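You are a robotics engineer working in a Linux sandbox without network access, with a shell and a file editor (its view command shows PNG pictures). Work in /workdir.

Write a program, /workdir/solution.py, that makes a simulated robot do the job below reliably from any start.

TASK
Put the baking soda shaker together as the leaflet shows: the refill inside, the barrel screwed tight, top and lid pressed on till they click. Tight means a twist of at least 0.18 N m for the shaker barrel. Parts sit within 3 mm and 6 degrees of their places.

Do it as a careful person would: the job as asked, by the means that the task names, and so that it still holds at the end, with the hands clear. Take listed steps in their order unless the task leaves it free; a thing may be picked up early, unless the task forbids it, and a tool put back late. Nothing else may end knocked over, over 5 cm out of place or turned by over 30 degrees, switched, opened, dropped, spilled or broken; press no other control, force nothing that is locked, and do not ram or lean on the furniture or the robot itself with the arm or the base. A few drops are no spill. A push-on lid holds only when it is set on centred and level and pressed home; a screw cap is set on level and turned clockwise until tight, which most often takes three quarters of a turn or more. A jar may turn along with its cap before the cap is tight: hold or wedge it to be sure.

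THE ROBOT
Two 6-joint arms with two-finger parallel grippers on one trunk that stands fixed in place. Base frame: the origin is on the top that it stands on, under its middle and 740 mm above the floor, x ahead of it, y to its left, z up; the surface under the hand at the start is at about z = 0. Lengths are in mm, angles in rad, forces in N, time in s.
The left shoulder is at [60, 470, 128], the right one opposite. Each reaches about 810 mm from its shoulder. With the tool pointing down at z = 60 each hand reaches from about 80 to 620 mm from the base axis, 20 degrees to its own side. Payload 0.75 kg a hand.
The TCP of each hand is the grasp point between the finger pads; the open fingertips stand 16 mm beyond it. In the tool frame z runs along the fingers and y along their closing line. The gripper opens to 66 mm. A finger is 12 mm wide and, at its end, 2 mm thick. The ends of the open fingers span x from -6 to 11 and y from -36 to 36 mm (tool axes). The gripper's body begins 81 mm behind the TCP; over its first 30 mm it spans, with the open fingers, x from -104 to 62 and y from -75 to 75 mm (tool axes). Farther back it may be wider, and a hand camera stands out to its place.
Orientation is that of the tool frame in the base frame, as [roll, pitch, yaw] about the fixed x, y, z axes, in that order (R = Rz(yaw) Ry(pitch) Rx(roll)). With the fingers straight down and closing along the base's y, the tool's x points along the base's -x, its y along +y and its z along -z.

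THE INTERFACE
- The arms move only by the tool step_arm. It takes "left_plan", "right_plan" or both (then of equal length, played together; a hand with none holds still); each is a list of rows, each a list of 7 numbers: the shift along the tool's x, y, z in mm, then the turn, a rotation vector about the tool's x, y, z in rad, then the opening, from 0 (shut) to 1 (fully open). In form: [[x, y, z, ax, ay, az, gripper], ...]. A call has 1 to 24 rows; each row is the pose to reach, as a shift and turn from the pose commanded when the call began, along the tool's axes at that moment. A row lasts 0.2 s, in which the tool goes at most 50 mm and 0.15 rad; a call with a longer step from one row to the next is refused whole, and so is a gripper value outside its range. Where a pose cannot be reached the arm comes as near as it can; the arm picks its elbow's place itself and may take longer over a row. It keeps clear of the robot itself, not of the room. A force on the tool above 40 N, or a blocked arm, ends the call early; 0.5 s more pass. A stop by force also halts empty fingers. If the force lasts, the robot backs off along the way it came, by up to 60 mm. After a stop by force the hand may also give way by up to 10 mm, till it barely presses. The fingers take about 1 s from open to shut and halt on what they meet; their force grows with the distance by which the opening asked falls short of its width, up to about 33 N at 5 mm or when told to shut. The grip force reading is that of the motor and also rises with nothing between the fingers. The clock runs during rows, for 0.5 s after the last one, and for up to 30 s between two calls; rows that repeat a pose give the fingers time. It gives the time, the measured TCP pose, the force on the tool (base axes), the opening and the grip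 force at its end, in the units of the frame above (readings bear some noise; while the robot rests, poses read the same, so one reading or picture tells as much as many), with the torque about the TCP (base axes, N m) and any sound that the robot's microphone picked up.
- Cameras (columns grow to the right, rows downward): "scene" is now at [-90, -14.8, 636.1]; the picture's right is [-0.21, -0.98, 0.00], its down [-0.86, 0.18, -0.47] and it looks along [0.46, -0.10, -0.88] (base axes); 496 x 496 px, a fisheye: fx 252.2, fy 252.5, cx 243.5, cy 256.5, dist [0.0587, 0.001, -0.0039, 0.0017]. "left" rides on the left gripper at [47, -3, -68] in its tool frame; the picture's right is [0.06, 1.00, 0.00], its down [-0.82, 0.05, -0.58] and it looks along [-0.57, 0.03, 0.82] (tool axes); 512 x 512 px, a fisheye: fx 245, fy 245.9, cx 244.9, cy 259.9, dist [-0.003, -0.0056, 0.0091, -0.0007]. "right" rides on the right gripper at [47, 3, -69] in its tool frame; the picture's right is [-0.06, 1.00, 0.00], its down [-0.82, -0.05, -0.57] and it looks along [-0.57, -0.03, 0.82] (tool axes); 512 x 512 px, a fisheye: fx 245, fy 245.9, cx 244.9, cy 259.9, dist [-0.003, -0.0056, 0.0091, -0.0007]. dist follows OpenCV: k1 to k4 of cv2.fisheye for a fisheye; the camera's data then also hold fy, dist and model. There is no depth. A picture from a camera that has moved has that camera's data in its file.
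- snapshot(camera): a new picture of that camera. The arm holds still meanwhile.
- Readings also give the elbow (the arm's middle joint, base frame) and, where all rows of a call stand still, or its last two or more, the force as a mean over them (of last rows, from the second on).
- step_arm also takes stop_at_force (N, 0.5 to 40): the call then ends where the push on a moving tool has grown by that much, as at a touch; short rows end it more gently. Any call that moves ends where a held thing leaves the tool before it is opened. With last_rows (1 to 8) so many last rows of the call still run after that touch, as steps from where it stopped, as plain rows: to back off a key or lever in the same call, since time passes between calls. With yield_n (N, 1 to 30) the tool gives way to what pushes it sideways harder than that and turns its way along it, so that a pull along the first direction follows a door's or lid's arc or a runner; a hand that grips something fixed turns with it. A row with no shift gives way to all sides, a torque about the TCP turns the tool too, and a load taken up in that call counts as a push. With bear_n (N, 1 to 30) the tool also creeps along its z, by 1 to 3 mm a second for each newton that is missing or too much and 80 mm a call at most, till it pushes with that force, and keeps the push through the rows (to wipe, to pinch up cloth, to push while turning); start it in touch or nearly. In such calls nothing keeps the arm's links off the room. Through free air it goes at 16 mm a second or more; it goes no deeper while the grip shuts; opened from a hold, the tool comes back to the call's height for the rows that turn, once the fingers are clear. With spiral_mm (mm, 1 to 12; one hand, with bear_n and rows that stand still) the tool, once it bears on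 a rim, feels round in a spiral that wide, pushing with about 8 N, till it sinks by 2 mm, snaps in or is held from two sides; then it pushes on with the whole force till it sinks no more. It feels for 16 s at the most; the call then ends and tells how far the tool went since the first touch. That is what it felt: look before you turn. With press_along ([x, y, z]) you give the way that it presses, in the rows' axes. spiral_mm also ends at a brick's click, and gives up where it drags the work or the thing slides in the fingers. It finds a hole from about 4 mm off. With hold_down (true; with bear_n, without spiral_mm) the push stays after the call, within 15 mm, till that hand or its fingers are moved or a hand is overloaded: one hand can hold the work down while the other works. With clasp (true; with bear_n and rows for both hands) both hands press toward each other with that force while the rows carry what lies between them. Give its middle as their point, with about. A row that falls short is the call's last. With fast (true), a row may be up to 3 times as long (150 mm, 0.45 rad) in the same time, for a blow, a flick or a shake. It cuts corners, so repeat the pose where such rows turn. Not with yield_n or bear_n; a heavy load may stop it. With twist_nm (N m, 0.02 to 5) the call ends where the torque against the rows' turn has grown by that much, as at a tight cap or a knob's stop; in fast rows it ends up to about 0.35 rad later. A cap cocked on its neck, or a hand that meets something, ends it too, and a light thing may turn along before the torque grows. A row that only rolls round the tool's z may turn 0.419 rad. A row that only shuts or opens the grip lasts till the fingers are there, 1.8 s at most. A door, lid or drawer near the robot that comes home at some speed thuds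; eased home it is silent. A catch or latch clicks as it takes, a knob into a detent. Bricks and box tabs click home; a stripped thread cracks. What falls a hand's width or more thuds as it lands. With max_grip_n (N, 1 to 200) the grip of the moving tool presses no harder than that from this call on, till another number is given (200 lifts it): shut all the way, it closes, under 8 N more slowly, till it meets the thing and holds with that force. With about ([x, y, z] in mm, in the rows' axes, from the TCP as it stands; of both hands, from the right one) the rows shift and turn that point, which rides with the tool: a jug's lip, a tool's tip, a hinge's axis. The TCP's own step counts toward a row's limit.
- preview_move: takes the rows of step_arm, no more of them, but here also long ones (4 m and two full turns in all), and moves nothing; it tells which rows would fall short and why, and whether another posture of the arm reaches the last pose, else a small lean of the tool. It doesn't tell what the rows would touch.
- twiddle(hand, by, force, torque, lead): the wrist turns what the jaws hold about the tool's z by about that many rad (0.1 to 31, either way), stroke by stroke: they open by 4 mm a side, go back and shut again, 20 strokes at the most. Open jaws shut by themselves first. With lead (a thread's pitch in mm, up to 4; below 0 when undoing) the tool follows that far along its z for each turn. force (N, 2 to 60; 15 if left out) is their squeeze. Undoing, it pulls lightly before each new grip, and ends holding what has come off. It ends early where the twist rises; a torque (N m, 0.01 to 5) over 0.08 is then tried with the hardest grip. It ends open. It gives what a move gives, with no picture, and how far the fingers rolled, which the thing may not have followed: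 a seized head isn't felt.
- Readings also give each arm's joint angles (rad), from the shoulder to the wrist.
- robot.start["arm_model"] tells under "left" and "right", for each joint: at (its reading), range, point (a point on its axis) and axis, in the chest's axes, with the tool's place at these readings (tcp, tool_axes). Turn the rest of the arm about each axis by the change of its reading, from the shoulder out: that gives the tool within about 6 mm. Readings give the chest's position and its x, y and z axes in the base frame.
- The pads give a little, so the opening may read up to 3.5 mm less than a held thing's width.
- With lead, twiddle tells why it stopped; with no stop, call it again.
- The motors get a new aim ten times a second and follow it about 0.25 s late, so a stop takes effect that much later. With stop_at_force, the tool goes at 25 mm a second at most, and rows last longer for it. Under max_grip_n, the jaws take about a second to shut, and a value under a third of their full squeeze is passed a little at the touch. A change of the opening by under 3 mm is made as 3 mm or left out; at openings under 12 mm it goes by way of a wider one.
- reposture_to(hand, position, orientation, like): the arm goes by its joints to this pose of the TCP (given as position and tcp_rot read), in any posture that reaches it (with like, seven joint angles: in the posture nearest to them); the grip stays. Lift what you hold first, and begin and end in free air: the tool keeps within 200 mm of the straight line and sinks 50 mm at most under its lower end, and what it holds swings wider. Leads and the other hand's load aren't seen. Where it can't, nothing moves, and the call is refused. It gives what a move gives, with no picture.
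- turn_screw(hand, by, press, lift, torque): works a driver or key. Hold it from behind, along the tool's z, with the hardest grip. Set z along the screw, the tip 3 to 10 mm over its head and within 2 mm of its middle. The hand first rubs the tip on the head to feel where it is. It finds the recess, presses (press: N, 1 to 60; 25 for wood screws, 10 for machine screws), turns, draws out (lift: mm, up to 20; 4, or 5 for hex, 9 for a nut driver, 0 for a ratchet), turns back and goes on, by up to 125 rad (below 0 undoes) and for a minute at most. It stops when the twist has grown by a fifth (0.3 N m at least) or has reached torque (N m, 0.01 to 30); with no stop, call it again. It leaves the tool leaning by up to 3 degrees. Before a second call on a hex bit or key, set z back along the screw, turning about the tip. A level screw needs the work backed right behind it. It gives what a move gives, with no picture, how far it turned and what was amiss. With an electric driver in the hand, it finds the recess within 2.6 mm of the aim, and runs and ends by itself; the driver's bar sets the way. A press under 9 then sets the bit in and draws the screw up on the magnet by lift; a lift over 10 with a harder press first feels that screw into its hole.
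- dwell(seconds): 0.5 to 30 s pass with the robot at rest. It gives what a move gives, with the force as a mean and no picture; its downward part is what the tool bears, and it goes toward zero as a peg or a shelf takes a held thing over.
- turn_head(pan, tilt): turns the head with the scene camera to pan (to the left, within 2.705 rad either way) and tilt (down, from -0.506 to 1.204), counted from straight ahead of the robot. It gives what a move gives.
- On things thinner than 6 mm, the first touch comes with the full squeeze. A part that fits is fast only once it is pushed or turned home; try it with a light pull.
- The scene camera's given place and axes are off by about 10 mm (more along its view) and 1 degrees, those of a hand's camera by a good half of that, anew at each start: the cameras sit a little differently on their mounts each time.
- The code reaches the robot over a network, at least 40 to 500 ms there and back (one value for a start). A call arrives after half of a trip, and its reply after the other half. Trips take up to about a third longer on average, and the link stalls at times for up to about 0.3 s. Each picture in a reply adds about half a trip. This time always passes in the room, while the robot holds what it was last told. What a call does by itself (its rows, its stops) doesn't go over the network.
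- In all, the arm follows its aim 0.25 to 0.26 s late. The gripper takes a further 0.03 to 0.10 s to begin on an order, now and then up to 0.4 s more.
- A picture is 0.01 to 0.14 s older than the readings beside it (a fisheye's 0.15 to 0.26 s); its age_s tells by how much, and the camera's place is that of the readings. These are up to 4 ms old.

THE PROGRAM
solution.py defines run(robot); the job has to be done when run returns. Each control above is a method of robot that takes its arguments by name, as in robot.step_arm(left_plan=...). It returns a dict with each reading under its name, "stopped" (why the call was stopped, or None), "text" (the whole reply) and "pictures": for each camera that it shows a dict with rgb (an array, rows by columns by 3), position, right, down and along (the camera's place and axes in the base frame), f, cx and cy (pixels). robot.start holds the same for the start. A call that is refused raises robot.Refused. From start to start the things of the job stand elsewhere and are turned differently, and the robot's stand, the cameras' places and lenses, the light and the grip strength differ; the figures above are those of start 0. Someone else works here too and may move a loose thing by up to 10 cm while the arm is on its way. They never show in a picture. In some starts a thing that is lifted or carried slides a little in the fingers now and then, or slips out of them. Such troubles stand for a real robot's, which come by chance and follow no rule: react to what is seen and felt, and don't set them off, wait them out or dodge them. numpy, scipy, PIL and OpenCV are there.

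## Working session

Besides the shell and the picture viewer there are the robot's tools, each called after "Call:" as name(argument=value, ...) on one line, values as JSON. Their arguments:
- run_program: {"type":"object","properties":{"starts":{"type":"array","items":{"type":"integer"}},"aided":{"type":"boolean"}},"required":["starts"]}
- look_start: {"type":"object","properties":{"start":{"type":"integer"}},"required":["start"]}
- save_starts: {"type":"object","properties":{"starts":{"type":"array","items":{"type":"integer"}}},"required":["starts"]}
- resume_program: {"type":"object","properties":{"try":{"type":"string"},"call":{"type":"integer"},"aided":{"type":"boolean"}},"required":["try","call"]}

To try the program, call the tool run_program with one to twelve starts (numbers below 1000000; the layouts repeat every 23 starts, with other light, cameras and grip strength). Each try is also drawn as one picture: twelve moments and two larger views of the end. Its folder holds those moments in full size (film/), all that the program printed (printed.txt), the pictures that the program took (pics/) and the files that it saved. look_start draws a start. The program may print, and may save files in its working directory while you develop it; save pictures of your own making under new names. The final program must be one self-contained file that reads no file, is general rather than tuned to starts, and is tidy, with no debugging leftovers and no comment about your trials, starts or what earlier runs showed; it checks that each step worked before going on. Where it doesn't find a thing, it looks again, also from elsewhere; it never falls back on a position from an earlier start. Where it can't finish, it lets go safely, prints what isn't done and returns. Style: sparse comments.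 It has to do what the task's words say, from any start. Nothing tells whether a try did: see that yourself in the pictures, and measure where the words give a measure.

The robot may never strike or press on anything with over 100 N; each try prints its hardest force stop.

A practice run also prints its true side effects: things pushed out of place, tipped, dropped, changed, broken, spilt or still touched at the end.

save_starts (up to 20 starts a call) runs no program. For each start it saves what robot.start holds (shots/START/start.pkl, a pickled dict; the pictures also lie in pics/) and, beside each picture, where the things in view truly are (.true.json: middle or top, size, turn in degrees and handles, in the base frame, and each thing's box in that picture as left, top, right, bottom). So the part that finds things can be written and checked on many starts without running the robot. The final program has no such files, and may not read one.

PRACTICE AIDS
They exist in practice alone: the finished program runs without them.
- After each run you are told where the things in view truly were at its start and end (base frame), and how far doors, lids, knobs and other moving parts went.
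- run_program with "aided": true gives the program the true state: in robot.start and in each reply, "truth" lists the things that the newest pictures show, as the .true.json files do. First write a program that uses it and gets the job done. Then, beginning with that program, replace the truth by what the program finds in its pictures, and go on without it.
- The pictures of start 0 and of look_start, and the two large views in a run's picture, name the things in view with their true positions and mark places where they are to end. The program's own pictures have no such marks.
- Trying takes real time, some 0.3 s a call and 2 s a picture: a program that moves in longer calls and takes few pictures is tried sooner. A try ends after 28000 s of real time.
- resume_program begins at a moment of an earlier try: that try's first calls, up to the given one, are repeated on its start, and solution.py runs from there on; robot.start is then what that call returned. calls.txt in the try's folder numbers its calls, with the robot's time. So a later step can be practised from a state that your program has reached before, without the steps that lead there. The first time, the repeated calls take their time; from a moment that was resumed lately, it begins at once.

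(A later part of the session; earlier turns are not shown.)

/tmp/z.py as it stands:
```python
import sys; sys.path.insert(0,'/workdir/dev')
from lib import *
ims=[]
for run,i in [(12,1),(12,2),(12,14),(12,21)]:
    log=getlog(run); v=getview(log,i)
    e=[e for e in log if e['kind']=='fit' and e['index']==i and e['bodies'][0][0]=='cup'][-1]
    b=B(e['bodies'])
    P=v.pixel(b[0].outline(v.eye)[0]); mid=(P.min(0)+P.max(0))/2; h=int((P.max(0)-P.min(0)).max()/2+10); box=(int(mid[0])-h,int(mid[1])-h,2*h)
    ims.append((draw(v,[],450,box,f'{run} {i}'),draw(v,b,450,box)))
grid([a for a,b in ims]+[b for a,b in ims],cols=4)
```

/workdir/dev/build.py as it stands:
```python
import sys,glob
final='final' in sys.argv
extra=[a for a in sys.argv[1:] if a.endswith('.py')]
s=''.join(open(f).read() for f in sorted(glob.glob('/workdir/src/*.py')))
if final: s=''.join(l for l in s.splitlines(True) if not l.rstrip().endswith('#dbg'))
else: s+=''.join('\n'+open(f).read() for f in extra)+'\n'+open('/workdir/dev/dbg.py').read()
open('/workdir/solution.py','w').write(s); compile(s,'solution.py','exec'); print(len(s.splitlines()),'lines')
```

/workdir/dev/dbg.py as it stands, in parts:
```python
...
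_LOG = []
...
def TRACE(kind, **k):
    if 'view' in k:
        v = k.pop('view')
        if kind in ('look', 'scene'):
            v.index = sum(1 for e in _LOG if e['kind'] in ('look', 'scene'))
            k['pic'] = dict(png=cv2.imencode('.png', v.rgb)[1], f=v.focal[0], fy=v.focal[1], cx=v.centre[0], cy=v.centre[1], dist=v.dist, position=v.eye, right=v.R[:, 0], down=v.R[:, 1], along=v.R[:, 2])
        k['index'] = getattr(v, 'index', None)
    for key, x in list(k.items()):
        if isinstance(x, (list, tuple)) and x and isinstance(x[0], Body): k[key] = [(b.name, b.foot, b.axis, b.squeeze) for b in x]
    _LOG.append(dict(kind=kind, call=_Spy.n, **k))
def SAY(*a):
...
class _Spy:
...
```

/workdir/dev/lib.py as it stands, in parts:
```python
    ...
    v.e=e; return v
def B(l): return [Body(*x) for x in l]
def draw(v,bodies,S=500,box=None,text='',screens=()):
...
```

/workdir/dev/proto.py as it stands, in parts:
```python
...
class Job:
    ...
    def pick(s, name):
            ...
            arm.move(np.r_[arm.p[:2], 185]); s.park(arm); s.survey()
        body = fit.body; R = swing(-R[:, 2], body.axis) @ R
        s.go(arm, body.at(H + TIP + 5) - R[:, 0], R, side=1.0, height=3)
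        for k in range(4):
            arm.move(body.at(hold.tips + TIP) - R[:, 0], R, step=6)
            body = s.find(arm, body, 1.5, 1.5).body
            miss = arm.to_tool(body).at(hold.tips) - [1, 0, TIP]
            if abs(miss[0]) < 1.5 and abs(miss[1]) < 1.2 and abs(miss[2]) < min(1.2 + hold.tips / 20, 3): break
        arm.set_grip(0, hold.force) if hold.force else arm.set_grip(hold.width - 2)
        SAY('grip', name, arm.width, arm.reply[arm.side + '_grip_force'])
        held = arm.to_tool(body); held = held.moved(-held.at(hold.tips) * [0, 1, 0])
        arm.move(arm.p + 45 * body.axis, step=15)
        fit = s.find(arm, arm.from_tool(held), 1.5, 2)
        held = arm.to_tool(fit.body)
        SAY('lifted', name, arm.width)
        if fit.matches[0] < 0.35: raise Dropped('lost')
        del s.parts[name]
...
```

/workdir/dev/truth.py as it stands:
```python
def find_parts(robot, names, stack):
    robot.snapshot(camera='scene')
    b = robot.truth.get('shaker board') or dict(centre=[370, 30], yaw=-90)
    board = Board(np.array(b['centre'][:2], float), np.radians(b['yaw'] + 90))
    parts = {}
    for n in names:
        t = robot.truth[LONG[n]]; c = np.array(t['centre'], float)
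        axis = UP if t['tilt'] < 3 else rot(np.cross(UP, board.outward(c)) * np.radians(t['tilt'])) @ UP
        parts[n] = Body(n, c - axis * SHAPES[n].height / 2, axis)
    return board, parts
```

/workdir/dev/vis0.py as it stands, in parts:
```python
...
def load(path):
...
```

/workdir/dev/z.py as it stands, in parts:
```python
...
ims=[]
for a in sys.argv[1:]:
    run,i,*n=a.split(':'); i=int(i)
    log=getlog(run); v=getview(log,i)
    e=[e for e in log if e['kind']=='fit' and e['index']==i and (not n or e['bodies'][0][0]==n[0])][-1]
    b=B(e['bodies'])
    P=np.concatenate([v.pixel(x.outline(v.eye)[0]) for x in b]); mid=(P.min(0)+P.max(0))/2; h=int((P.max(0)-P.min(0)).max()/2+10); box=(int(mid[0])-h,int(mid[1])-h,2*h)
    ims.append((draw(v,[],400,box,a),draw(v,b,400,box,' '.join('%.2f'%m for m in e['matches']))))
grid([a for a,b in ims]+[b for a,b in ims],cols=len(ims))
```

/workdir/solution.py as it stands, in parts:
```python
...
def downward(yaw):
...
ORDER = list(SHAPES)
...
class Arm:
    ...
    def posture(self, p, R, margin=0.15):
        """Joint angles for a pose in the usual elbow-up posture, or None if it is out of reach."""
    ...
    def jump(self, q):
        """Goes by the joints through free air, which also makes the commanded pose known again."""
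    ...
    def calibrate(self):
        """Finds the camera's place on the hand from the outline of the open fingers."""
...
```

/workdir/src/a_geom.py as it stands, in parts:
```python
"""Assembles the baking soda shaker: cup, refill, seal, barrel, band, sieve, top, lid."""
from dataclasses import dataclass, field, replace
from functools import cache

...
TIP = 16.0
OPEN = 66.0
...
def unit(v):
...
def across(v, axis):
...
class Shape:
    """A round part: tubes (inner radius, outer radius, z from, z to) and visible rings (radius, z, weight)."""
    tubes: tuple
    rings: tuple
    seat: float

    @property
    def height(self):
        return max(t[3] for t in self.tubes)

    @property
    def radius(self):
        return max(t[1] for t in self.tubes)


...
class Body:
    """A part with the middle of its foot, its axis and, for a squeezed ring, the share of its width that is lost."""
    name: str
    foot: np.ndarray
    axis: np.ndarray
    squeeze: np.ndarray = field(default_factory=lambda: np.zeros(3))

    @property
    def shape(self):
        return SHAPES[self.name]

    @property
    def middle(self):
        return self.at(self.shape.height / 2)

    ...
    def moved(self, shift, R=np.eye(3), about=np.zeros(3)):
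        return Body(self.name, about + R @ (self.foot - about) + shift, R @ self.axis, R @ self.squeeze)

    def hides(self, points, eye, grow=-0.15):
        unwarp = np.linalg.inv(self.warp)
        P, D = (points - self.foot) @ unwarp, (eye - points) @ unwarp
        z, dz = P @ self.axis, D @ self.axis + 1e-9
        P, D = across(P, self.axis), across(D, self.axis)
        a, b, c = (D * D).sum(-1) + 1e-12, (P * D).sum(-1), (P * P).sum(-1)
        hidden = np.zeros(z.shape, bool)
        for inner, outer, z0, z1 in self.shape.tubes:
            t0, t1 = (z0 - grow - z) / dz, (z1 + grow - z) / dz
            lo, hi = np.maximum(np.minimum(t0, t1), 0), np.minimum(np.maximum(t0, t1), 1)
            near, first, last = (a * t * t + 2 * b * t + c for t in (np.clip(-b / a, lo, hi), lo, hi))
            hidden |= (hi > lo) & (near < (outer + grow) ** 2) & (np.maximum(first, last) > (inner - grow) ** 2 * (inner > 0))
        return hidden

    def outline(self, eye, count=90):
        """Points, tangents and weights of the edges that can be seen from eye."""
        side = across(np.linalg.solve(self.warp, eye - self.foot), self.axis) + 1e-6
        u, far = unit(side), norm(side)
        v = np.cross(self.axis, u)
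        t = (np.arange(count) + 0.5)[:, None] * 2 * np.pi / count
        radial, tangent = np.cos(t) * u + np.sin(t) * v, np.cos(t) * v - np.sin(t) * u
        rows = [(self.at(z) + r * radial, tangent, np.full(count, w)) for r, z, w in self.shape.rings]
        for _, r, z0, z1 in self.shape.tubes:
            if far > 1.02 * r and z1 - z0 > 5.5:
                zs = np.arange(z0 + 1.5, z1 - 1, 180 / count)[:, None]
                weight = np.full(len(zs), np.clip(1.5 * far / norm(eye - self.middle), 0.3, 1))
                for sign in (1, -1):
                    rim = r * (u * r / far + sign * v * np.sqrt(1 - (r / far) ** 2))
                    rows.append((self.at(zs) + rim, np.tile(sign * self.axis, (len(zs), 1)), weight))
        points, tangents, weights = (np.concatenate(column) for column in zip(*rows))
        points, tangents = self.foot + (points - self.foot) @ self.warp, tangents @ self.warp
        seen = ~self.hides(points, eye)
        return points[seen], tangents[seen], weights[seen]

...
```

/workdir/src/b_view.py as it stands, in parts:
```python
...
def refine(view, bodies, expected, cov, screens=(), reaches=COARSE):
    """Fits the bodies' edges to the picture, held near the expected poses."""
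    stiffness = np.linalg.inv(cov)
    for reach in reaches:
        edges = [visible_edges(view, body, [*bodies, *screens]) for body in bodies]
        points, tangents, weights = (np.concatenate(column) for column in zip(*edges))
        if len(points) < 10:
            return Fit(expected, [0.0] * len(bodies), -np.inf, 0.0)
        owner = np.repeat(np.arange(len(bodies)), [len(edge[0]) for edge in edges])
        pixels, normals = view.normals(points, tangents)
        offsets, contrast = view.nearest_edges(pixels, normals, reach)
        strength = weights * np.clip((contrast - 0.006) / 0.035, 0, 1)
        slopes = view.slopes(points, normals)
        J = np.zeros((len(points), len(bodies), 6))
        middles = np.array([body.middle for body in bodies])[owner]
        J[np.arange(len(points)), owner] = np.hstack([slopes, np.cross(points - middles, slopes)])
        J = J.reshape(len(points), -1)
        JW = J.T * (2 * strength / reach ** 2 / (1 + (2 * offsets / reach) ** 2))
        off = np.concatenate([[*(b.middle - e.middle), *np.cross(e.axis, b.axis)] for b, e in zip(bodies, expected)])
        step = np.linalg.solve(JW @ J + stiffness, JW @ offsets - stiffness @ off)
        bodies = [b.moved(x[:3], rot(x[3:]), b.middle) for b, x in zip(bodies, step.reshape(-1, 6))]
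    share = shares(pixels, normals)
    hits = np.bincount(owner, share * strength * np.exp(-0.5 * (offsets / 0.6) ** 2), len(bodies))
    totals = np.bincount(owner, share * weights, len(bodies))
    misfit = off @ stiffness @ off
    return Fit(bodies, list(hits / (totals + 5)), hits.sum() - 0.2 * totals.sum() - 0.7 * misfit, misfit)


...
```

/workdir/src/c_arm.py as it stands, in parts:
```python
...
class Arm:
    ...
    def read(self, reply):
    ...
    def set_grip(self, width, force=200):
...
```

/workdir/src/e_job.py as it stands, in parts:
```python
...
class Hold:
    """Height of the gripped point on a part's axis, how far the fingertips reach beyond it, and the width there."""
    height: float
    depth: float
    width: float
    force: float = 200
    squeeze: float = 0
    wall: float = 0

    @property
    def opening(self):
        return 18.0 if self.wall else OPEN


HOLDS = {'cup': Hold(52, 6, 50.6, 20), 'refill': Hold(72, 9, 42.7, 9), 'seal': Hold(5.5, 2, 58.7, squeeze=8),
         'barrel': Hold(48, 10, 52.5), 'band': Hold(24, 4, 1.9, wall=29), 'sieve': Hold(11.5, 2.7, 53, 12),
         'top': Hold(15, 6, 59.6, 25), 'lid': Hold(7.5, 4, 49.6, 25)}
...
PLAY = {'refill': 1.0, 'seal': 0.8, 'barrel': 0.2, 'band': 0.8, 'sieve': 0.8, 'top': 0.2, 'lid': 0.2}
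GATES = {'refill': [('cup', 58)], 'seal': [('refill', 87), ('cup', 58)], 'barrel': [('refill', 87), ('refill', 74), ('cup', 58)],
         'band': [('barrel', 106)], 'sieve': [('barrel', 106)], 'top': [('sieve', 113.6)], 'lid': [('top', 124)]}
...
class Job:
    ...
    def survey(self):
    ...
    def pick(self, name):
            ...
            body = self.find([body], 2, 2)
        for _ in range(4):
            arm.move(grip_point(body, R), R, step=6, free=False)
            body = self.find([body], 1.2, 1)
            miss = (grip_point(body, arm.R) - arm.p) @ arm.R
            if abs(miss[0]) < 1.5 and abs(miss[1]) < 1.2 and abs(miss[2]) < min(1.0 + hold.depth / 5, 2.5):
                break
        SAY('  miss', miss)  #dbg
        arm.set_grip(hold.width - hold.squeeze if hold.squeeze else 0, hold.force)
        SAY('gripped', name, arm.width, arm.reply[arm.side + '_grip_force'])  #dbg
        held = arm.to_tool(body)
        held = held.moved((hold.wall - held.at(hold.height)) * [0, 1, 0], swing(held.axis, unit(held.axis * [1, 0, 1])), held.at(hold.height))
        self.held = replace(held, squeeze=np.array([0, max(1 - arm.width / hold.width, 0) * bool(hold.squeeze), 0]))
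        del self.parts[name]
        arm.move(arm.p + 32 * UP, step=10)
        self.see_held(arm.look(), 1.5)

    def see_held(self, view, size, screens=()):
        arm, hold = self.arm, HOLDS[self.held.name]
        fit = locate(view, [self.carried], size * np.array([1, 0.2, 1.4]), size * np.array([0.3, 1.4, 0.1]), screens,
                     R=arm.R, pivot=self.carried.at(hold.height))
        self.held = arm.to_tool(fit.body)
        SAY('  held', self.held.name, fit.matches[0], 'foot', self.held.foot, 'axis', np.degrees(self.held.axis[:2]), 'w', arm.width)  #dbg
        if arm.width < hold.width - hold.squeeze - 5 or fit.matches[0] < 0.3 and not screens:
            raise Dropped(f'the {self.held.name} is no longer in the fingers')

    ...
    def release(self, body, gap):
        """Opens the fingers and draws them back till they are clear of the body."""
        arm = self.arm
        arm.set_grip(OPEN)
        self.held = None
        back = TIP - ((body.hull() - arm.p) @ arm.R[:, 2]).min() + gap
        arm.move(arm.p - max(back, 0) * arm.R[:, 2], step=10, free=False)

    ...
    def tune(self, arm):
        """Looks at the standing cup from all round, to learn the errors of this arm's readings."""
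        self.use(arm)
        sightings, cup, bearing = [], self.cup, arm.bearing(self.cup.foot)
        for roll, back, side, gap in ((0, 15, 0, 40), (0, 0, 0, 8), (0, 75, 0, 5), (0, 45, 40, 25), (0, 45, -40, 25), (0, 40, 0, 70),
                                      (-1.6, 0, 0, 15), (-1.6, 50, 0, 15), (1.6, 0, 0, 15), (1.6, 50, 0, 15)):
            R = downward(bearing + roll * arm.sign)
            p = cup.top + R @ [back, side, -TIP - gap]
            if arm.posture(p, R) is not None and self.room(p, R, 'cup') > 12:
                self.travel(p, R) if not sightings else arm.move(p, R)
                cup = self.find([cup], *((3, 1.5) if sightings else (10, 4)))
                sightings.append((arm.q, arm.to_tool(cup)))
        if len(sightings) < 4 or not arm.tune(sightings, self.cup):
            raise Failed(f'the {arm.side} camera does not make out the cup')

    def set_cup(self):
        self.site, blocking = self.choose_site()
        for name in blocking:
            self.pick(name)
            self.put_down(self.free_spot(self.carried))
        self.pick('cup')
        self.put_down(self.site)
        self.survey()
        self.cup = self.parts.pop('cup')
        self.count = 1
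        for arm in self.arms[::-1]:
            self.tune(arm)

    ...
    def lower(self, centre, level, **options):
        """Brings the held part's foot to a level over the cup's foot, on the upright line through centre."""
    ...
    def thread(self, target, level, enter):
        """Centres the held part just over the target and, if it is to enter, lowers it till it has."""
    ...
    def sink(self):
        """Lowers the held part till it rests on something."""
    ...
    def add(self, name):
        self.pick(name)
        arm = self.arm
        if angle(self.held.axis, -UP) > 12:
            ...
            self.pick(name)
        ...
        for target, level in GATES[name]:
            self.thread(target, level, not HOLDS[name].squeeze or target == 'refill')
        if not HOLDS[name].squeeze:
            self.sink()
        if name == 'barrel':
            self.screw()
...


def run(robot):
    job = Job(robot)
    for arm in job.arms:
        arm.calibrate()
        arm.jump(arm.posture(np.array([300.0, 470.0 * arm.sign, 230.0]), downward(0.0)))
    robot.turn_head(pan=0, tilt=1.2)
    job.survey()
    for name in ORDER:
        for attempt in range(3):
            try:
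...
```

```bash
cd /workdir; python3 - <<'E'
s=open('src/a_geom.py').read()
s=s.replace("from dataclasses import dataclass, field, replace\n","from dataclasses import dataclass\n")
s=s.replace('''    """A part with the middle of its foot, its axis and, for a squeezed ring, the share of its width that is lost."""''','''    """A part, placed by the middle of its foot and its axis."""''')
s=s.replace("    squeeze: np.ndarray = field(default_factory=lambda: np.zeros(3))\n","")
s=s.replace('''    @property
    def warp(self):
        return np.eye(3) - np.outer(self.squeeze, unit(self.squeeze))

''','')
s=s.replace(", R @ self.axis, R @ self.squeeze)",", R @ self.axis)")
s=s.replace('''        unwarp = np.linalg.inv(self.warp)
        P, D = (points - self.foot) @ unwarp, (eye - points) @ unwarp
''','''        P, D = points - self.foot, eye - points
''')
s=s.replace("across(np.linalg.solve(self.warp, eye - self.foot), self.axis)","across(eye - self.foot, self.axis)")
s=s.replace("        points, tangents = self.foot + (points - self.foot) @ self.warp, tangents @ self.warp\n","")
open('src/a_geom.py','w').write(s)
s=open('src/e_job.py').read()
s=s.replace("    squeeze: float = 0\n","")
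s=s.replace("Hold(5.5, 2, 58.7, squeeze=8)","Hold(6, 2.2, 2.4, wall=28.15)")
s=s.replace("arm.set_grip(hold.width - hold.squeeze if hold.squeeze else 0, hold.force)","arm.set_grip(0, hold.force)")
s=s.replace('''        held = held.moved((hold.wall''','''        self.held = held.moved((hold.wall''')
s=s.replace("        self.held = replace(held, squeeze=np.array([0, max(1 - arm.width / hold.width, 0) * bool(hold.squeeze), 0]))\n","")
s=s.replace("arm.width < hold.width - hold.squeeze - 5 or","arm.width < max(hold.width - 5, 0.5 * hold.width) or")
s=s.replace("'seal': [('refill', 87), ('cup', 58)]","'seal': [('cup', 85)]")
s=s.replace('''        arm.set_grip(OPEN)
        self.held = None
        back''','''        arm.set_grip(HOLDS[self.held.name].opening)
        self.held = None
        back''')
s=s.replace('''            self.thread(target, level, not HOLDS[name].squeeze or target == 'refill')
        if not HOLDS[name].squeeze:
            self.sink()
''','''            self.thread(target, level, name != 'seal')
        if name == 'band':
            self.lower(self.centres['barrel'], height + 4 + TIP - self.held.foot[2], step=5, free=False)
        elif name != 'seal':
            self.sink()
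''')
open('src/e_job.py','w').write(s)
s=open('dev/dbg.py').read()
s=s.replace(", b.axis, b.squeeze)",", b.axis)")
open('dev/dbg.py','w').write(s)
s=open('dev/lib.py').read()
s=s.replace("Body(*x) for","Body(*x[:3]) for")
open('dev/lib.py','w').write(s)
E
grep -n "squeeze\|warp" src/*; python3 dev/build.py dev/truth.py
```

```text
1146 lines
```

Call:
run_program(starts=[19], aided=true)

```text
start 19: the program ran to its end; ended at 99 s after 79 calls; force stops 0; side effects: none; picture: runs/018_start19/film.png
truly, at the start (base frame, mm): shaker cup middle [254.0, 125.0, 38.0], turned 15.0 degrees; baking soda refill middle [256.0, 251.0, 50.0], turned 135.0 degrees; shaker seal middle [306.0, 396.0, 13.0], turned -92.0 degrees; grip band middle [280.0, 0.0, 23.0], turned -22.0 degrees; lump sieve middle [197.0, -228.0, 17.0], turned 31.0 degrees; shaker barrel middle [218.0, 374.0, 38.0], turned -32.0 degrees; sprinkler top middle [298.0, -173.0, 25.0], turned 11.0 degrees; shaker lid middle [109.0, 76.0, 6.0], turned -167.0 degrees; shaker board middle [357.0, 84.0, 5.0], turned -92.0 degrees; shaker leaflet middle [677.0, 80.0, 133.0], turned -90.0 degrees
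truly, at the end (base frame, mm): shaker cup middle [220.0, -8.0, 38.0], turned 12.0 degrees; baking soda refill middle [256.0, 251.0, 50.0], turned 135.0 degrees; shaker seal middle [306.0, 396.0, 13.0], turned -92.0 degrees; grip band middle [374.0, 124.0, 23.0], turned -7.0 degrees; lump sieve middle [197.0, -228.0, 17.0], turned 31.0 degrees; shaker barrel middle [218.0, 374.0, 38.0], turned -32.0 degrees; sprinkler top middle [298.0, -173.0, 25.0], turned 11.0 degrees; shaker lid middle [109.0, 76.0, 6.0], turned -167.0 degrees; shaker board middle [357.0, 84.0, 5.0], turned -92.0 degrees; shaker leaflet middle [677.0, 80.0, 133.0], turned -90.0 degrees
 in tune
    self.travel(p, R) if not sightings else arm.move(p, R)
                                            ~~~~~~~~^^^^^^
  File "solution.py", line 540, in move
    raise Failed(f'the {self.side} hand cannot reach {np.round(p)}')
<run_path>.Failed: the right hand cannot reach [221.  -4.  93.]

real 108 cpu 8
```

```bash
cd /workdir; cat runs/018_start19/say.txt | grep -v '^  '
```

```text
[7 8s v-1] site (np.float64(135.46679648763384), array([230.,   0.,   9.]), ['band'])
[7 8s v-1] grip plan band left room 43.18 lean 0.0 q [1.2 0.7 1.2 0.  1.3 0.1]
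[7 8s v-1] travel left [254.6 -14.1  88. ] room 35.0 z 231.1 19
[10 14s v0]   find band 0.78 moved [10.4  6.2 -1.1] ang 3.82 tool [ 3.7 43.5 79.8] T(280,0,23 t0 y-22)
[12 16s v1]   find band 0.77 moved [-1.5 -1.   0.3] ang 0.2 tool [-0.  26.9 51.7] T(280,0,23 t0 y-22)
[14 17s v2]   find band 0.8 moved [ 0.3  0.4 -0. ] ang 0.21 tool [ 2.5 29.5 50.7] T(280,0,23 t0 y-22)
[16 19s v3]   find band 0.8 moved [-0.5 -1.5  0.5] ang 0.07 tool [ 2.5 27.7 34.2] T(280,0,23 t0 y-22)
[18 21s v4]   find band 0.79 moved [ 0.2  0.4 -0.1] ang 0.15 tool [ 3.4 29.4 39. ] T(280,0,23 t0 y-22)
[20 22s v5]   find band 0.78 moved [-0.2 -0.1 -0. ] ang 0.06 tool [ 3.5 28.6 37. ] T(280,0,23 t0 y-22)
[20 22s v5]   miss [ 1.4 -0.5  1. ]
[21 24s v5] gripped band 1.9 32.4
[23 26s v6]   held band 0.77 foot [ 3.1 28.4 37. ] axis [0.1 0.2] w 1.9
[23 26s v6] travel left [360.2 109.2  70.9] room 25.0 z 73.4 6
[26 29s v7]   held band 0.77 foot [ 3.2 28.4 37. ] axis [-0.   0.2] w 1.9
[28 32s v7]   down [381.2 128.4  15.9] [ 2.5 -3.7  1. ]
[29 34s v7]   down [381.  128.8  11.8] [-6.6  8.5 -1.2]
[30 35s v7]   down [381.3 127.5   7.6] [ 6.1 -7.7  3.2]
[31 36s v7]   down [381.6 127.2   7.2] [-4.9  4.8  4.7]
[33 39s v7] grip plan cup left room 44.59 lean 0.0 q [ 1.1  0.2  1.8  0.   1.1 -0. ]
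[33 39s v7] travel left [255.  123.3 117.9] room 31.5 z 90.0 7
[37 44s v8]   find cup 0.69 moved [ 7.8 10.1  0.3] ang 5.81 tool [  5.6  16.2 109.7] T(254,125,38 t0 y15)
[39 46s v9]   find cup 0.67 moved [-0.3 -2.6 -2.2] ang 6.57 tool [ 8.1 -3.4 85.6] T(254,125,38 t0 y15)
[41 48s v10]   find cup 0.75 moved [0.2 0.2 1.2] ang 0.41 tool [ 2.7 -0.3 79.4] T(254,125,38 t0 y15)
[43 50s v11]   find cup 0.69 moved [-0.7 -1.3  0. ] ang 0.26 tool [ 2.5 -0.8 62.1] T(254,125,38 t0 y15)
[43 50s v11]   miss [ 0.2 -0.6  0.1]
[45 54s v11] gripped cup 50.5 19.0
[47 55s v12]   held cup 0.7 foot [ 1.9 -0.3 60.5] axis [-0.   0.5] w 50.5
[47 55s v12] travel left [230.5  -1.8  94.5] room 25.0 z 97.5 5
[50 59s v13]   held cup 0.64 foot [ 1.7 -0.3 62. ] axis [-0.1  0.4] w 50.2
[52 62s v13]   down [229.8   1.8  10.4] [ 0.9 -0.6  2.1]
[53 63s v13]   down [229.2  -1.3   7.1] [ 2.7 -6.6  3. ]
[54 65s v13]   down [229.5  -2.    6.7] [-4.5 10.1  4.3]
[56 68s v13] travel left [300. 470. 230.] room 27.57 z 110.0 18
[62 76s v13] travel right [215.1 -22.2 122.9] room 40.41 z 231.6 19
[65 82s v14]   find cup 0.65 moved [ 2.3  2.8 -2.2] ang 1.85 tool [-15.8  -2.  117.6] T(220,-8,38 t0 y12)
[67 84s v15]   find cup 0.67 moved [-2.2  0.5 -0.3] ang 0.4 tool [ 2.3  0.2 79.5] T(220,-8,38 t0 y12)
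[69 86s v16]   find cup 0.62 moved [ 1.1 -0.2  1.5] ang 0.94 tool [-76.   -3.2  76. ] T(220,-8,38 t0 y12)
[71 88s v17]   find cup 0.67 moved [ 1.   0.4 -0.2] ang 0.77 tool [-48.8 -44.1  99.7] T(220,-8,38 t0 y12)
[73 90s v18]   find cup 0.64 moved [-0.1  0.1 -3.3] ang 0.6 tool [-47.8  41.9 103.5] T(220,-8,38 t0 y12)
[75 92s v19]   find cup 0.64 moved [ 2.  -0.2  1. ] ang 1.44 tool [-44.3  -6.  141.6] T(220,-8,38 t0 y12)
[77 97s v20]   find cup 0.79 moved [-3.4  0.1  0.8] ang 1.27 tool [-0.6  3.1 88.5] T(220,-8,38 t0 y12)
[79 99s v21]   find cup 0.71 moved [-0.2  0.5 -2.1] ang 0.13 tool [-49.2   3.3  94.6] T(220,-8,38 t0 y12)
[79 99s v21] FAILED cup the right hand cannot reach [221.  -4.  93.]
[79 99s v21] Traceback (most recent call last):
<run_path>.Failed: the right hand cannot reach [221.  -4.  93.]
```

```bash
cd /workdir; python3 - <<'E'
s=open('src/e_job.py').read()
s=s.replace('''((0, 15, 0, 40), (0, 0, 0, 8), (0, 75, 0, 5), (0, 45, 40, 25), (0, 45, -40, 25), (0, 40, 0, 70),
                                      (-1.6, 0, 0, 15), (-1.6, 50, 0, 15), (1.6, 0, 0, 15), (1.6, 50, 0, 15)):''','''((-1.5, 15, 0, 35), (-1.5, 55, 0, 12), (0, 0, 0, 8), (0, 75, 0, 5), (0, 45, 40, 25), (0, 45, -40, 25),
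                                      (0, 40, 0, 70), (1.5, 0, 0, 15), (1.5, 50, 0, 15)):''')
s=s.replace('''    job = Job(robot)
    for arm in job.arms:
        arm.calibrate()
        arm.jump(arm.posture(np.array([300.0, 470.0 * arm.sign, 230.0]), downward(0.0)))
    robot.turn_head(pan=0, tilt=1.2)
    job.survey()
    for name in ORDER:
''','''    job = RESUME(robot)  #dbg
    if job is None:  #dbg
        job = Job(robot)
        for arm in job.arms:
            arm.calibrate()
            arm.jump(arm.posture(np.array([300.0, 470.0 * arm.sign, 230.0]), downward(0.0)))
        robot.turn_head(pan=0, tilt=1.2)
        job.survey()
    for name in ORDER[job.count:]:
        CHECK(job, name)  #dbg
''')
s=s.replace('''        self.pick(name)
        arm = self.arm
        if angle''','''        if self.held is None:
            self.pick(name)
        CHECK(self, 'holding ' + name)  #dbg
        arm = self.arm
        if angle''')
open('src/e_job.py','w').write(s)
s=open('dev/dbg.py').read()
s=s.replace('''NAMES={''','''def _plain(x):
    if isinstance(x, (Body, Board, Arm, Job)): return ('OBJ', type(x).__name__, {k: _plain(v) for k, v in x.__dict__.items() if k not in ('robot', 'reply')})
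    if isinstance(x, View): return None
    if isinstance(x, dict): return {k: _plain(v) for k, v in x.items()}
    if isinstance(x, list): return [_plain(v) for v in x]
    return x
def _revive(x, robot):
    if isinstance(x, tuple) and len(x) == 3 and isinstance(x[0], str) and x[0] == 'OBJ':
        o = object.__new__(globals()[x[1]]); o.__dict__.update({k: _revive(v, robot) for k, v in x[2].items()})
        if x[1] in ('Arm', 'Job'): o.robot = robot; o.reply = robot.start
        if x[1] == 'Job': o.arm = [a for a in o.arms if a.side == o.arm.side][0]
        return o
    if isinstance(x, dict): return {k: _revive(v, robot) for k, v in x.items()}
    if isinstance(x, list): return [_revive(v, robot) for v in x]
    return x
def CHECK(job, label):
    SAY('CHECK', label)
    _LOG.append(dict(kind='state', call=_Spy.n, label=label, state=_pickle.dumps((_plain(job), dict(_Spy.truth)))))
def RESUME(robot):
    if '_STATE' not in globals(): return None
    state, truth = _pickle.loads(_STATE)
    _Spy.truth.update({**truth, **_Spy.truth}); _Spy.n = _CALL
    return _revive(state, robot)
NAMES={''',1)
open('dev/dbg.py','w').write(s)
s=open('dev/build.py').read()
s=s.replace("open('/workdir/solution.py','w')","""for a in sys.argv[1:]:
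    if ':' in a:
        import pickle
        run,call=a.split(':'); run,_,st=run.partition('.')
        log=pickle.load(open(glob.glob(f'/workdir/runs/{int(run):03d}_start{st or "*"}')[0]+'/log.pkl','rb'))
        e=[e for e in log if e['kind']=='state' and e['call']==int(call)][-1]; print('resume at',e['label'])
        s+=f"_CALL={call}\\n_STATE={e['state']!r}\\n"
open('/workdir/solution.py','w')""")
open('dev/build.py','w').write(s)
E
python3 dev/build.py dev/truth.py
```

```text
1174 lines
```

Call:
run_program(starts=[19], aided=true)

```text
start 19: the program ran to its end; ended at 309 s after 227 calls; force stops 0; side effects: sh barrel is still touched; picture: runs/019_start19/film.png
truly, at the start (base frame, mm): shaker cup middle [254.0, 125.0, 38.0], turned 15.0 degrees; baking soda refill middle [256.0, 251.0, 50.0], turned 135.0 degrees; shaker seal middle [306.0, 396.0, 13.0], turned -92.0 degrees; grip band middle [280.0, 0.0, 23.0], turned -22.0 degrees; lump sieve middle [197.0, -228.0, 17.0], turned 31.0 degrees; shaker barrel middle [218.0, 374.0, 38.0], turned -32.0 degrees; sprinkler top middle [298.0, -173.0, 25.0], turned 11.0 degrees; shaker lid middle [109.0, 76.0, 6.0], turned -167.0 degrees; shaker board middle [357.0, 84.0, 5.0], turned -92.0 degrees; shaker leaflet middle [677.0, 80.0, 133.0], turned -90.0 degrees
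truly, at the end (base frame, mm): shaker cup middle [222.0, -9.0, 38.0], turned 8.0 degrees; baking soda refill middle [222.0, -9.0, 55.0], turned -144.0 degrees; shaker seal middle [222.0, -9.0, 61.0], turned -109.0 degrees; grip band middle [375.0, 124.0, 23.0], turned -6.0 degrees; lump sieve middle [197.0, -228.0, 17.0], turned 31.0 degrees; shaker barrel middle [222.0, -10.0, 98.0], turned 29.0 degrees; sprinkler top middle [298.0, -173.0, 25.0], turned 11.0 degrees; shaker lid middle [109.0, 76.0, 6.0], turned -167.0 degrees; shaker board middle [357.0, 84.0, 5.0], turned -92.0 degrees
ile "solution.py", line 1055, in add
    self.thread(target, level, name != 'seal')
    ~~~~~~~~~~~^^^^^^^^^^^^^^^^^^^^^^^^^^^^^^^
  File "solution.py", line 966, in thread
    raise Failed(f'the {self.held.name} does not go over the {target}')
<run_path>.Failed: the barrel does not go over the cup

real 371 cpu 33
```

```bash
cd /workdir; sed -n '/tune right/,$p' runs/019_start19/say.txt | cut -c1-230
```

```text
[82 108s v21] tune right [ -1.6  -6.   -1.4  36.2  15.6 -33.5 255.  224.9  -1.4   0.7   7.3  -2.8  -0.6] 
 [[ 0.9 -0.9 -0.4  0.3  1.5  0.3 -0.5 -0.4 -0.4]
 [-0.2 -0.5 -1.4 -0.5  1.1  1.8  0.7 -0.5 -0. ]
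 [ 0.2  0.3  0.8  1.4 -1.  -1.1 -2.   0.3  0.5]
 [-0.7 -0.1  0.  -0.4  0.5  0.1 -1.   1.2  0.2]
 [ 0.5 -0.1  0.3 -0.7 -0.3  0.4  0.9 -0.   0.7]]
[82 108s v21] travel right [ 300. -470.  230.] room 23.08 z 98.12 19
[85 115s v21] travel left [234.8  -3.2 117.9] room 35.47 z 231.2 39
[89 126s v22]   find cup 0.83 moved [ 9.8  8.7 -2.8] ang 4.14 tool [  1.3  -6.5 111.1] T(221,-9,38 t0 y8)
[91 128s v23]   find cup 0.74 moved [-5.3  3.4 -2.8] ang 0.75 tool [-59.5  -9.   89. ] T(221,-9,38 t0 y8)
[93 132s v24]   find cup 0.67 moved [ 3.3 -5.8  3.5] ang 0.37 tool [-3.6  4.6 78.6] T(221,-9,38 t0 y8)
[95 134s v25]   find cup 0.6 moved [-6.4 -1.8 -2.9] ang 0.81 tool [-74.7  -2.5  81.7] T(221,-9,38 t0 y8)
[97 137s v26]   find cup 0.58 moved [2.1 5.8 0.2] ang 0.35 tool [-38.8 -35.1  99.9] T(221,-9,38 t0 y8)
[99 139s v27]   find cup 0.42 moved [ 1.9 -6.3  3. ] ang 4.77 tool [-56.1  49.1  94.9] T(221,-9,38 t0 y8)
[101 141s v28]   find cup 0.61 moved [3.7 5.5 0.2] ang 5.32 tool [-29.6  11.9 146.8] T(221,-9,38 t0 y8)
[103 145s v29]   find cup 0.75 moved [-1.  -1.9 -0.6] ang 0.97 tool [ 1.3  2.6 89.2] T(221,-9,38 t0 y8)
[105 147s v30]   find cup 0.66 moved [ 2.7 -5.7  2.4] ang 1.14 tool [-56.7  -3.6  86.5] T(221,-9,38 t0 y8)
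[105 147s v30] tune left [ -0.1   1.2  -4.4  52.9 -38.1  62.6 -27.4  -0.7   1.1  -2.1  -0.7   6.3   0.7] 
 [[ 0.6 -2.5  0.8  0.1  0.4 -5.3  0.2 -0.1  1.1]
 [-0.3 -0.8 -0.2 -1.6  0.8  6.   1.2  0.2 -1.4]
 [-1.3 -0.8  0.1  0.6  1.6 -0.8  2.4  0.  -0.9]
 [-0.   0.5  0.5 -0.2 -0.3 -4.5  0.2  1.  -0.1]
 [-0.4 -0.3 -0.   1.   0.8  4.9 -0.7 -0.2 -0. ]]
[105 147s v30] CHECK refill
[105 147s v30] grip plan refill left room 76.56 lean 0.0 q [ 0.9 -0.1  2.1 -0.1  1.1 -0. ]
[105 147s v30] travel left [257.3 249.5 141.7] room 20.86 z 97.66 20
[108 154s v31]   find refill 0.67 moved [ 3.8 -0.6 -1.1] ang 2.74 tool [  3.3   2.5 133.4] T(256,251,50 t0 y135)
[110 156s v32]   find refill 0.63 moved [0.3 0.1 0.1] ang 2.58 tool [ -1.7   0.  107.5] T(256,251,50 t0 y135)
[112 158s v33]   find refill 0.64 moved [ 1.3 -0.7 -1.7] ang 0.83 tool [  1.8  -0.6 105.2] T(256,251,50 t0 y135)
[114 160s v34]   find refill 0.59 moved [ 0.3 -0.2  1. ] ang 2.09 tool [ 1.9 -3.1 77.3] T(256,251,50 t0 y135)
[114 160s v34]   miss [-1.   0.  -1.6]
[116 164s v34] gripped refill 42.5 8.1
[118 166s v35]   held refill 0.65 foot [ 2.8 -2.3 75.7] axis [-1.4  2.1] w 42.5
[118 166s v35] CHECK holding refill
[118 166s v35] travel left [264.6  17.4 157.8] room 27.35 z 170.0 22
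[122 174s v36]   held refill 0.63 foot [ 2.5 -0.7 75.8] axis [-0.3  0.8] w 42.5
[122 174s v36]   stack [0.79] moved [-0.2  1.   1.1] cup [220.9  -8.    8. ] [-0.3 -0. ] side [0.]
[125 178s v37]   held refill 0.66 foot [ 2.7 -0.5 75.8] axis [-0.4  0.6] w 42.5
[125 178s v37]   stack [0.75] moved [ 0.1 -0.5 -1.2] cup [220.3  -8.7   9.2] [0.5 0.2] side [0.]
[125 178s v37]   gate cup goal 4 gap 1.22 off [-0.3  2.5  0. ] F [-3.8 10.3 -2.4] R(0,2,60.3 t1)
[127 179s v38]   held refill 0.67 foot [ 2.6 -0.6 75.8] axis [-0.4  0.7] w 42.5
[127 179s v38]   stack [0.69] moved [-0.1 -0.2  0.1] cup [220.1  -8.8   9.1] [0.9 0.3] side [0.]
[127 179s v38]   gate cup goal 3 gap 1.96 off [-0.   0.7  0. ] F [-2.3  4.8 -4.2] R(0,1,60.3 t0)
[129 181s v39]   held refill 0.67 foot [ 2.7 -0.6 75.8] axis [-0.4  0.6] w 42.5
[129 181s v39]   stack [0.66] moved [-0.1 -0.1  0.2] cup [220.2  -8.8   9. ] [0.8 0.2] side [0.]
[129 181s v39]   gate cup goal -4 gap -2.58 off [-0.1  0.3  0. ] F [ 2.6 -8.   2.5] R(1,1,56.3 t0)
[130 184s v39]   sink 31.45 F [ 0.6 -0.4  3.2] R(1,-1,32.3 t0)
[131 186s v39]   sink 10.19 F [ 2.4 -5.   2.1] R(0,0,10.3 t1)
[132 187s v39]   sink 4.86 F [-5.1 12.6 -2. ] R(0,1,5.3 t0)
[134 190s v39] travel left [197.5  62.6 116.4] room 38.16 z 150.0 27
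[139 200s v40]   stack [0.63, 0.65] moved [-2.3  0.2  0.9] cup [221.3 -10.7   8.1] [0.6 0.1] side [0.  0.7]
[139 200s v40] INSPECT refill 0.7 level 5.95 ang 1.74 off 3.16 R(0,1,5.3 t0) T(222,-10,38 t0 y8)
[139 200s v40] CHECK seal
[139 200s v40] grip plan seal left room 32.5 lean 0.0 q [ 0.3  0.   2.3 -0.   0.9  1.2]
[139 200s v40] travel left [329.4 380.3  68. ] room 35.0 z 117.61 31
[143 210s v41]   find seal 0.75 moved [ 7.4 -1.   0.3] ang 0.78 tool [-1.9 23.3 58.7] T(306,396,13 t0 y-92)
[145 212s v42]   find seal 0.77 moved [0.  0.2 0.3] ang 0.58 tool [ 3.  29.4 35. ] T(306,396,13 t0 y-92)
[147 213s v43]   find seal 0.76 moved [-0.3 -0.3 -0.4] ang 0.46 tool [ 2.2 28.8 29.6] T(306,396,13 t0 y-92)
[149 215s v44]   find seal 0.79 moved [0.2 0.1 0.2] ang 0.18 tool [ 2.2 28.2 21.4] T(306,396,13 t0 y-92)
[151 217s v45]   find seal 0.78 moved [ 0.3  0.1 -0.3] ang 0.13 tool [ 1.8 27.4 18.8] T(306,396,13 t0 y-92)
[151 217s v45]   miss [-0.2 -0.9 -1. ]
[153 219s v45] gripped seal 2.5 33.0
[155 221s v46]   held seal 0.71 foot [ 3.5 27.8 18.6] axis [-0.4  0.3] w 2.5
[155 221s v46] CHECK holding seal
[155 221s v46] travel left [282.5  -6.3 127.2] room 37.31 z 150.0 11
[159 227s v47]   held seal 0.7 foot [ 3.6 27.7 18.8] axis [-1.7  0.3] w 2.5
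[159 227s v47]   stack [0.72, 0.81] moved [-0.5  2.4  0.5] cup [221.3  -8.5   7.6] [-0.3  0.1] side [0.  0.8]
[162 231s v48]   held seal 0.64 foot [ 3.6 27.6 18.8] axis [-1.5  0.3] w 2.5
[162 231s v48]   stack [0.62, 0.42] moved [-0.1 -0.1 -1.1] cup [221.4  -9.2   8.7] [-0.2  0.8] side [0.  0.4]
[162 231s v48]   gate cup goal 4 gap 2.78 off [0.1 0.4 0. ] F [  4.1 -11.    2.8] R(0,2,87.0 t1)
[164 233s v49]   held seal 0.67 foot [ 3.6 27.7 19. ] axis [-1.5  0.3] w 2.5
[164 233s v49]   stack [0.62, 0.66] moved [-0.1  0.4  0.2] cup [221.2  -9.    8.5] [-0.1  0.9] side [0.  1.1]
[164 233s v49]   gate cup goal -0.5 gap -0.74 off [-0.3  0.2  0. ] F [  6.5 -19.9   1.4] R(0,2,84.0 t1)
[166 236s v49] travel left [197.1  63.5 115.9] room 38.3 z 150.0 27
[171 246s v50]   stack [0.63, 0.72, 0.75] moved [-2.6 -0.   0.3] cup [222.6 -10.3   8.2] [-0.8 -0.2] side [0.  0.2 0.9]
[171 246s v50] INSPECT seal 0.72 level 39.62 ang 2.04 off 1.07 R(0,1,48.0 t14) T(222,-10,38 t0 y8)
[171 246s v50] CHECK barrel
[171 246s v50] grip plan barrel left room 63.88 lean 0.0 q [ 0.6 -0.4  2.6 -0.1  1.  -0. ]
[171 246s v50] travel left [218. 374. 118.] room 34.72 z 115.79 12
[174 251s v51]   find barrel 0.75 moved [5.3 1.5 1.1] ang 0.19 tool [ -3.8   4.3 108.9] T(218,374,38 t0 y-32)
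[176 254s v52]   find barrel 0.7 moved [ 0.6 -0.6  0.6] ang 0.36 tool [-2.1  0.4 83.8] T(218,374,38 t0 y-32)
[178 256s v53]   find barrel 0.69 moved [-0.  -0.3 -0.1] ang 0.09 tool [-1.1  0.4 79.9] T(218,374,38 t0 y-32)
[180 258s v54]   find barrel 0.63 moved [ 0.1  0.1 -0.1] ang 0.22 tool [-0.1 -0.1 53.7] T(218,374,38 t0 y-32)
[180 258s v54]   miss [ 0.   0.1 -0.3]
[182 261s v54] gripped barrel 51.5 32.4
[184 263s v55]   held barrel 0.63 foot [-0.3 -0.1 52.5] axis [ 0.4 -0. ] w 51.5
[184 263s v55] CHECK holding barrel
[184 263s v55] travel left [263.7  15.9 160.8] room 22.55 z 170.0 19
[188 271s v56]   held barrel 0.65 foot [-0.7  0.  52.8] axis [0.5 0.3] w 51.1
[188 271s v56]   stack [0.38, 0.65, 0.77] moved [ 0.1  2.2 -4.9] cup [221.2  -8.2  13.2] [-0.5 -0.4] side [0.  0.7 0.1]
[191 275s v57]   held barrel 0.61 foot [-0.8  0.  52.8] axis [0.4 0.3] w 51.1
[191 275s v57]   stack [0.55, 0.75, 0.44] moved [ 0.3 -0.1  0.9] cup [220.6  -8.9  12.3] [-0.1 -0. ] side [0.  0.9 0.9]
[191 275s v57]   gate refill goal 4 gap 1.66 off [-2.7 -0.5 -0. ] F [  3.1 -11.    2.8] R(0,1,90.0 t0)
[193 277s v58]   held barrel 0.63 foot [-0.7  0.1 52.9] axis [0.3 0.3] w 51.1
[193 277s v58]   stack [0.65, 0.71, 0.49] moved [ 0.2 -0.1  0.6] cup [220.3  -9.   11.7] [ 0.1 -0.1] side [0.  1.1 1.5]
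[193 277s v58]   gate refill goal 3 gap 1.4 off [-0.5 -0.2 -0. ] F [  6.5 -18.1   1.6] R(-1,0,91.0 t1)
[195 279s v59]   held barrel 0.62 foot [-0.8  0.  52.9] axis [0.3 0.3] w 51.1
[195 279s v59]   stack [0.59, 0.83, 0.55] moved [-0.7  0.1  0.9] cup [220.7  -8.7  10.8] [0.1 0. ] side [0.  1.1 0.7]
[195 279s v59]   gate refill goal -4 gap -6.09 off [-0.1 -0.1 -0. ] F [ 3.2 -9.6  3.4] R(-1,0,83.0 t1)
[197 281s v60]   held barrel 0.61 foot [-0.7  0.1 53.1] axis [0.1 0.4] w 51.1
[197 281s v60]   stack [0.56, 0.66, 0.51] moved [ 0.  -0.3  0.8] cup [220.7  -8.9  10.1] [0.3 0. ] side [0.  0.9 0.3]
[197 281s v60]   gate refill goal 4 gap 2.96 off [ 0.2 -0.3  0. ] F [ 2.4 -7.6  2.5] R(-1,0,78.0 t1)
[199 283s v61]   held barrel 0.62 foot [-0.6  0.1 53.3] axis [-0.1  0.4] w 51.1
[199 283s v61]   stack [0.58, 0.55, 0.5] moved [-0.   0.1  0.5] cup [220.6  -8.9   9.6] [0.4 0. ] side [0.  0.8 0.3]
[199 283s v61]   gate refill goal -4 gap -4.74 off [1.5 0.3 0. ] F [ 3.5 -9.8  2.7] R(-1,1,70.0 t1)
[201 285s v62]   held barrel 0.65 foot [-0.6  0.1 53.3] axis [-0.2  0.5] w 51.1
[201 285s v62]   stack [0.62, 0.64, 0.53] moved [ 0.1 -0.4  0.2] cup [220.6  -9.    9.4] [ 0.5 -0.2] side [0.  0.7 0.8]
[201 285s v62]   gate cup goal 4 gap 3.71 off [-0.9  0.2 -0. ] F [  3.3 -11.5   6.4] R(1,1,62.0 t1)
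[203 286s v63]   held barrel 0.64 foot [-0.5  0.1 53.2] axis [-0.2  0.5] w 51.1
[203 286s v63]   stack [0.58, 0.61, 0.5] moved [-0.2  0.2 -0. ] cup [220.6  -8.8   9.4] [ 0.5 -0.1] side [0.  0.9 1.1]
[203 286s v63]   gate cup goal 3 gap 3.83 off [-1.4 -0.   0. ] F [-3.7 13.6 -1.4] R(1,1,63.0 t0)
[205 288s v64]   held barrel 0.65 foot [-0.6  0.1 53.3] axis [-0.2  0.5] w 51.1
[205 288s v64]   stack [0.62, 0.64, 0.52] moved [-0.1 -0.2  0.1] cup [220.8  -8.8   9.3] [ 0.5 -0.2] side [0.  1.  0.8]
[205 288s v64]   gate cup goal 3 gap 3.58 off [-1.2 -0.1  0. ] F [  4.3 -12.8   7.1] R(1,1,62.0 t1)
[207 290s v65]   held barrel 0.64 foot [-0.6  0.1 53.3] axis [-0.2  0.5] w 51.1
[207 290s v65]   stack [0.64, 0.65, 0.53] moved [-0.1  0.   0. ] cup [220.8  -8.8   9.3] [ 0.6 -0.2] side [0.  1.1 1. ]
[207 290s v65]   gate cup goal 3 gap 3.49 off [-1.  -0.1  0. ] F [  3.9 -11.8   5.9] R(1,1,62.0 t1)
[209 292s v66]   held barrel 0.64 foot [-0.6  0.1 53.3] axis [-0.2  0.5] w 51.1
[209 292s v66]   stack [0.65, 0.63, 0.49] moved [ 0.  -0.1 -0. ] cup [220.7  -9.1   9.3] [ 0.7 -0.1] side [0.  1.  0.5]
[209 292s v66]   gate cup goal 3 gap 3.56 off [-0.7 -0.4 -0. ] F [ 3.1 -9.4  4.3] R(1,0,62.0 t1)
[211 294s v67]   held barrel 0.64 foot [-0.6  0.  53.3] axis [-0.2  0.5] w 51.1
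[211 294s v67]   stack [0.63, 0.65, 0.55] moved [-0.   0.1 -0. ] cup [220.7  -9.    9.3] [ 0.7 -0.1] side [0.  1.1 0.6]
[211 294s v67]   gate cup goal 3 gap 3.53 off [-0.7 -0.4  0. ] F [ 2.9 -7.   3.5] R(1,0,62.0 t0)
[213 295s v68]   held barrel 0.63 foot [-0.5 -0.  53.3] axis [-0.3  0.6] w 51.1
[213 295s v68]   stack [0.63, 0.59, 0.4] moved [0.1 0.1 0.2] cup [220.4  -8.9   9.1] [ 0.8 -0.1] side [0.  1.1 1.2]
[213 295s v68]   gate cup goal 3 gap 3.54 off [ 0.9 -0.6 -0. ] F [ 2.  -5.7  2. ] R(0,0,62.0 t1)
[215 297s v69]   held barrel 0.64 foot [-0.5 -0.  53.3] axis [-0.3  0.6] w 51.1
[215 297s v69]   stack [0.55, 0.6, 0.39] moved [-0.1 -0.1  0.3] cup [220.6  -9.    8.8] [ 0.8 -0. ] side [0.  1.1 0.6]
[215 297s v69]   gate cup goal 3 gap 3.67 off [ 0.8 -0.4 -0. ] F [ 2.1 -6.4  2.4] R(0,0,62.0 t1)
[217 299s v70]   held barrel 0.63 foot [-0.5  0.  53.3] axis [-0.3  0.6] w 51.1
[217 299s v70]   stack [0.56, 0.57, 0.33] moved [ 0.1 -0.1  0. ] cup [220.5  -9.1   8.7] [ 0.9 -0. ] side [0.  1.2 0.7]
[217 299s v70]   gate cup goal 3 gap 3.39 off [ 0.6 -0.1 -0. ] F [ 1.7 -5.4  1.8] R(0,0,61.0 t1)
[219 301s v71]   held barrel 0.63 foot [-0.3 -0.  53.3] axis [-0.6  0.6] w 51.1
[219 301s v71]   stack [0.58, 0.62, 0.42] moved [-0.1  0.2  0.4] cup [220.5  -8.8   8.3] [ 0.9 -0.1] side [0.  0.5 1.1]
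[219 301s v71]   gate cup goal -4 gap 1.17 off [ 0.9 -2.   0. ] F [  5.3 -12.5   9.4] R(1,-1,59.0 t1)
[221 303s v72]   held barrel 0.62 foot [-0.2 -0.  53.2] axis [-0.6  0.6] w 51.1
[221 303s v72]   stack [0.54, 0.59, 0.45] moved [-0.3  0.4  0.1] cup [220.4  -8.5   8.2] [1.  0.1] side [0.  0.5 0.8]
[221 303s v72]   gate cup goal 3 gap 2.72 off [ 1.1 -1.1 -0. ] F [-4.1 11.8 -2.8] R(0,-2,60.0 t1)
[223 305s v73]   held barrel 0.61 foot [-0.3 -0.  53.2] axis [-0.6  0.6] w 51.1
[223 305s v73]   stack [0.62, 0.67, 0.47] moved [-0.1 -0.2  0.5] cup [220.7  -8.9   7.7] [0.9 0.3] side [0.  0.7 0.7]
[223 305s v73]   gate cup goal 3 gap 3.15 off [ 1.1 -1.  -0. ] F [ 1.4 -5.1 -0.9] R(0,-1,60.0 t0)
[225 306s v74]   held barrel 0.61 foot [-0.2 -0.  53.2] axis [-0.7  0.6] w 51.1
[225 306s v74]   stack [0.58, 0.66, 0.47] moved [-0.1 -0.   0.3] cup [220.7  -8.8   7.4] [1.  0.3] side [0.  0.6 0.8]
[225 306s v74]   gate cup goal 3 gap 3.47 off [ 1.2 -1.  -0. ] F [  4.3 -16.2   6.5] R(0,-2,60.0 t0)
[227 308s v75]   held barrel 0.61 foot [-0.2  0.  53.2] axis [-0.7  0.6] w 51.1
[227 308s v75]   stack [0.6, 0.68, 0.38] moved [0.2 0.2 0.1] cup [220.5  -8.8   7.3] [0.9 0.4] side [0.  0.4 1.1]
[227 308s v75]   gate cup goal 3 gap 3.47 off [ 0.9 -1.2 -0. ] F [ 1.1 -3.4  1.6] R(0,-1,60.0 t0)
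[227 308s v75] FAILED barrel the barrel does not go over the cup
[227 308s v75] Traceback (most recent call last):
  File "solution.py", line 1171, in run
    try: _run(_Spy(robot))
         ~~~~^^^^^^^^^^^^^
  File "solution.py", line 1082, in run
    job.set_cup() if name == 'cup' else job.add(name)
                                        ~~~~~~~^^^^^^
  File "solution.py", line 1055, in add
    self.thread(target, level, name != 'seal')
    ~~~~~~~~~~~^^^^^^^^^^^^^^^^^^^^^^^^^^^^^^^
  File "solution.py", line 966, in thread
    raise Failed(f'the {self.held.name} does not go over the {target}')
<run_path>.Failed: the barrel does not go over the cup
```

```bash
cd /workdir; python3 dev/z.py 19:49:cup 19:50:cup 19:56:cup 19:66:cup
```

```text
(no output)
```

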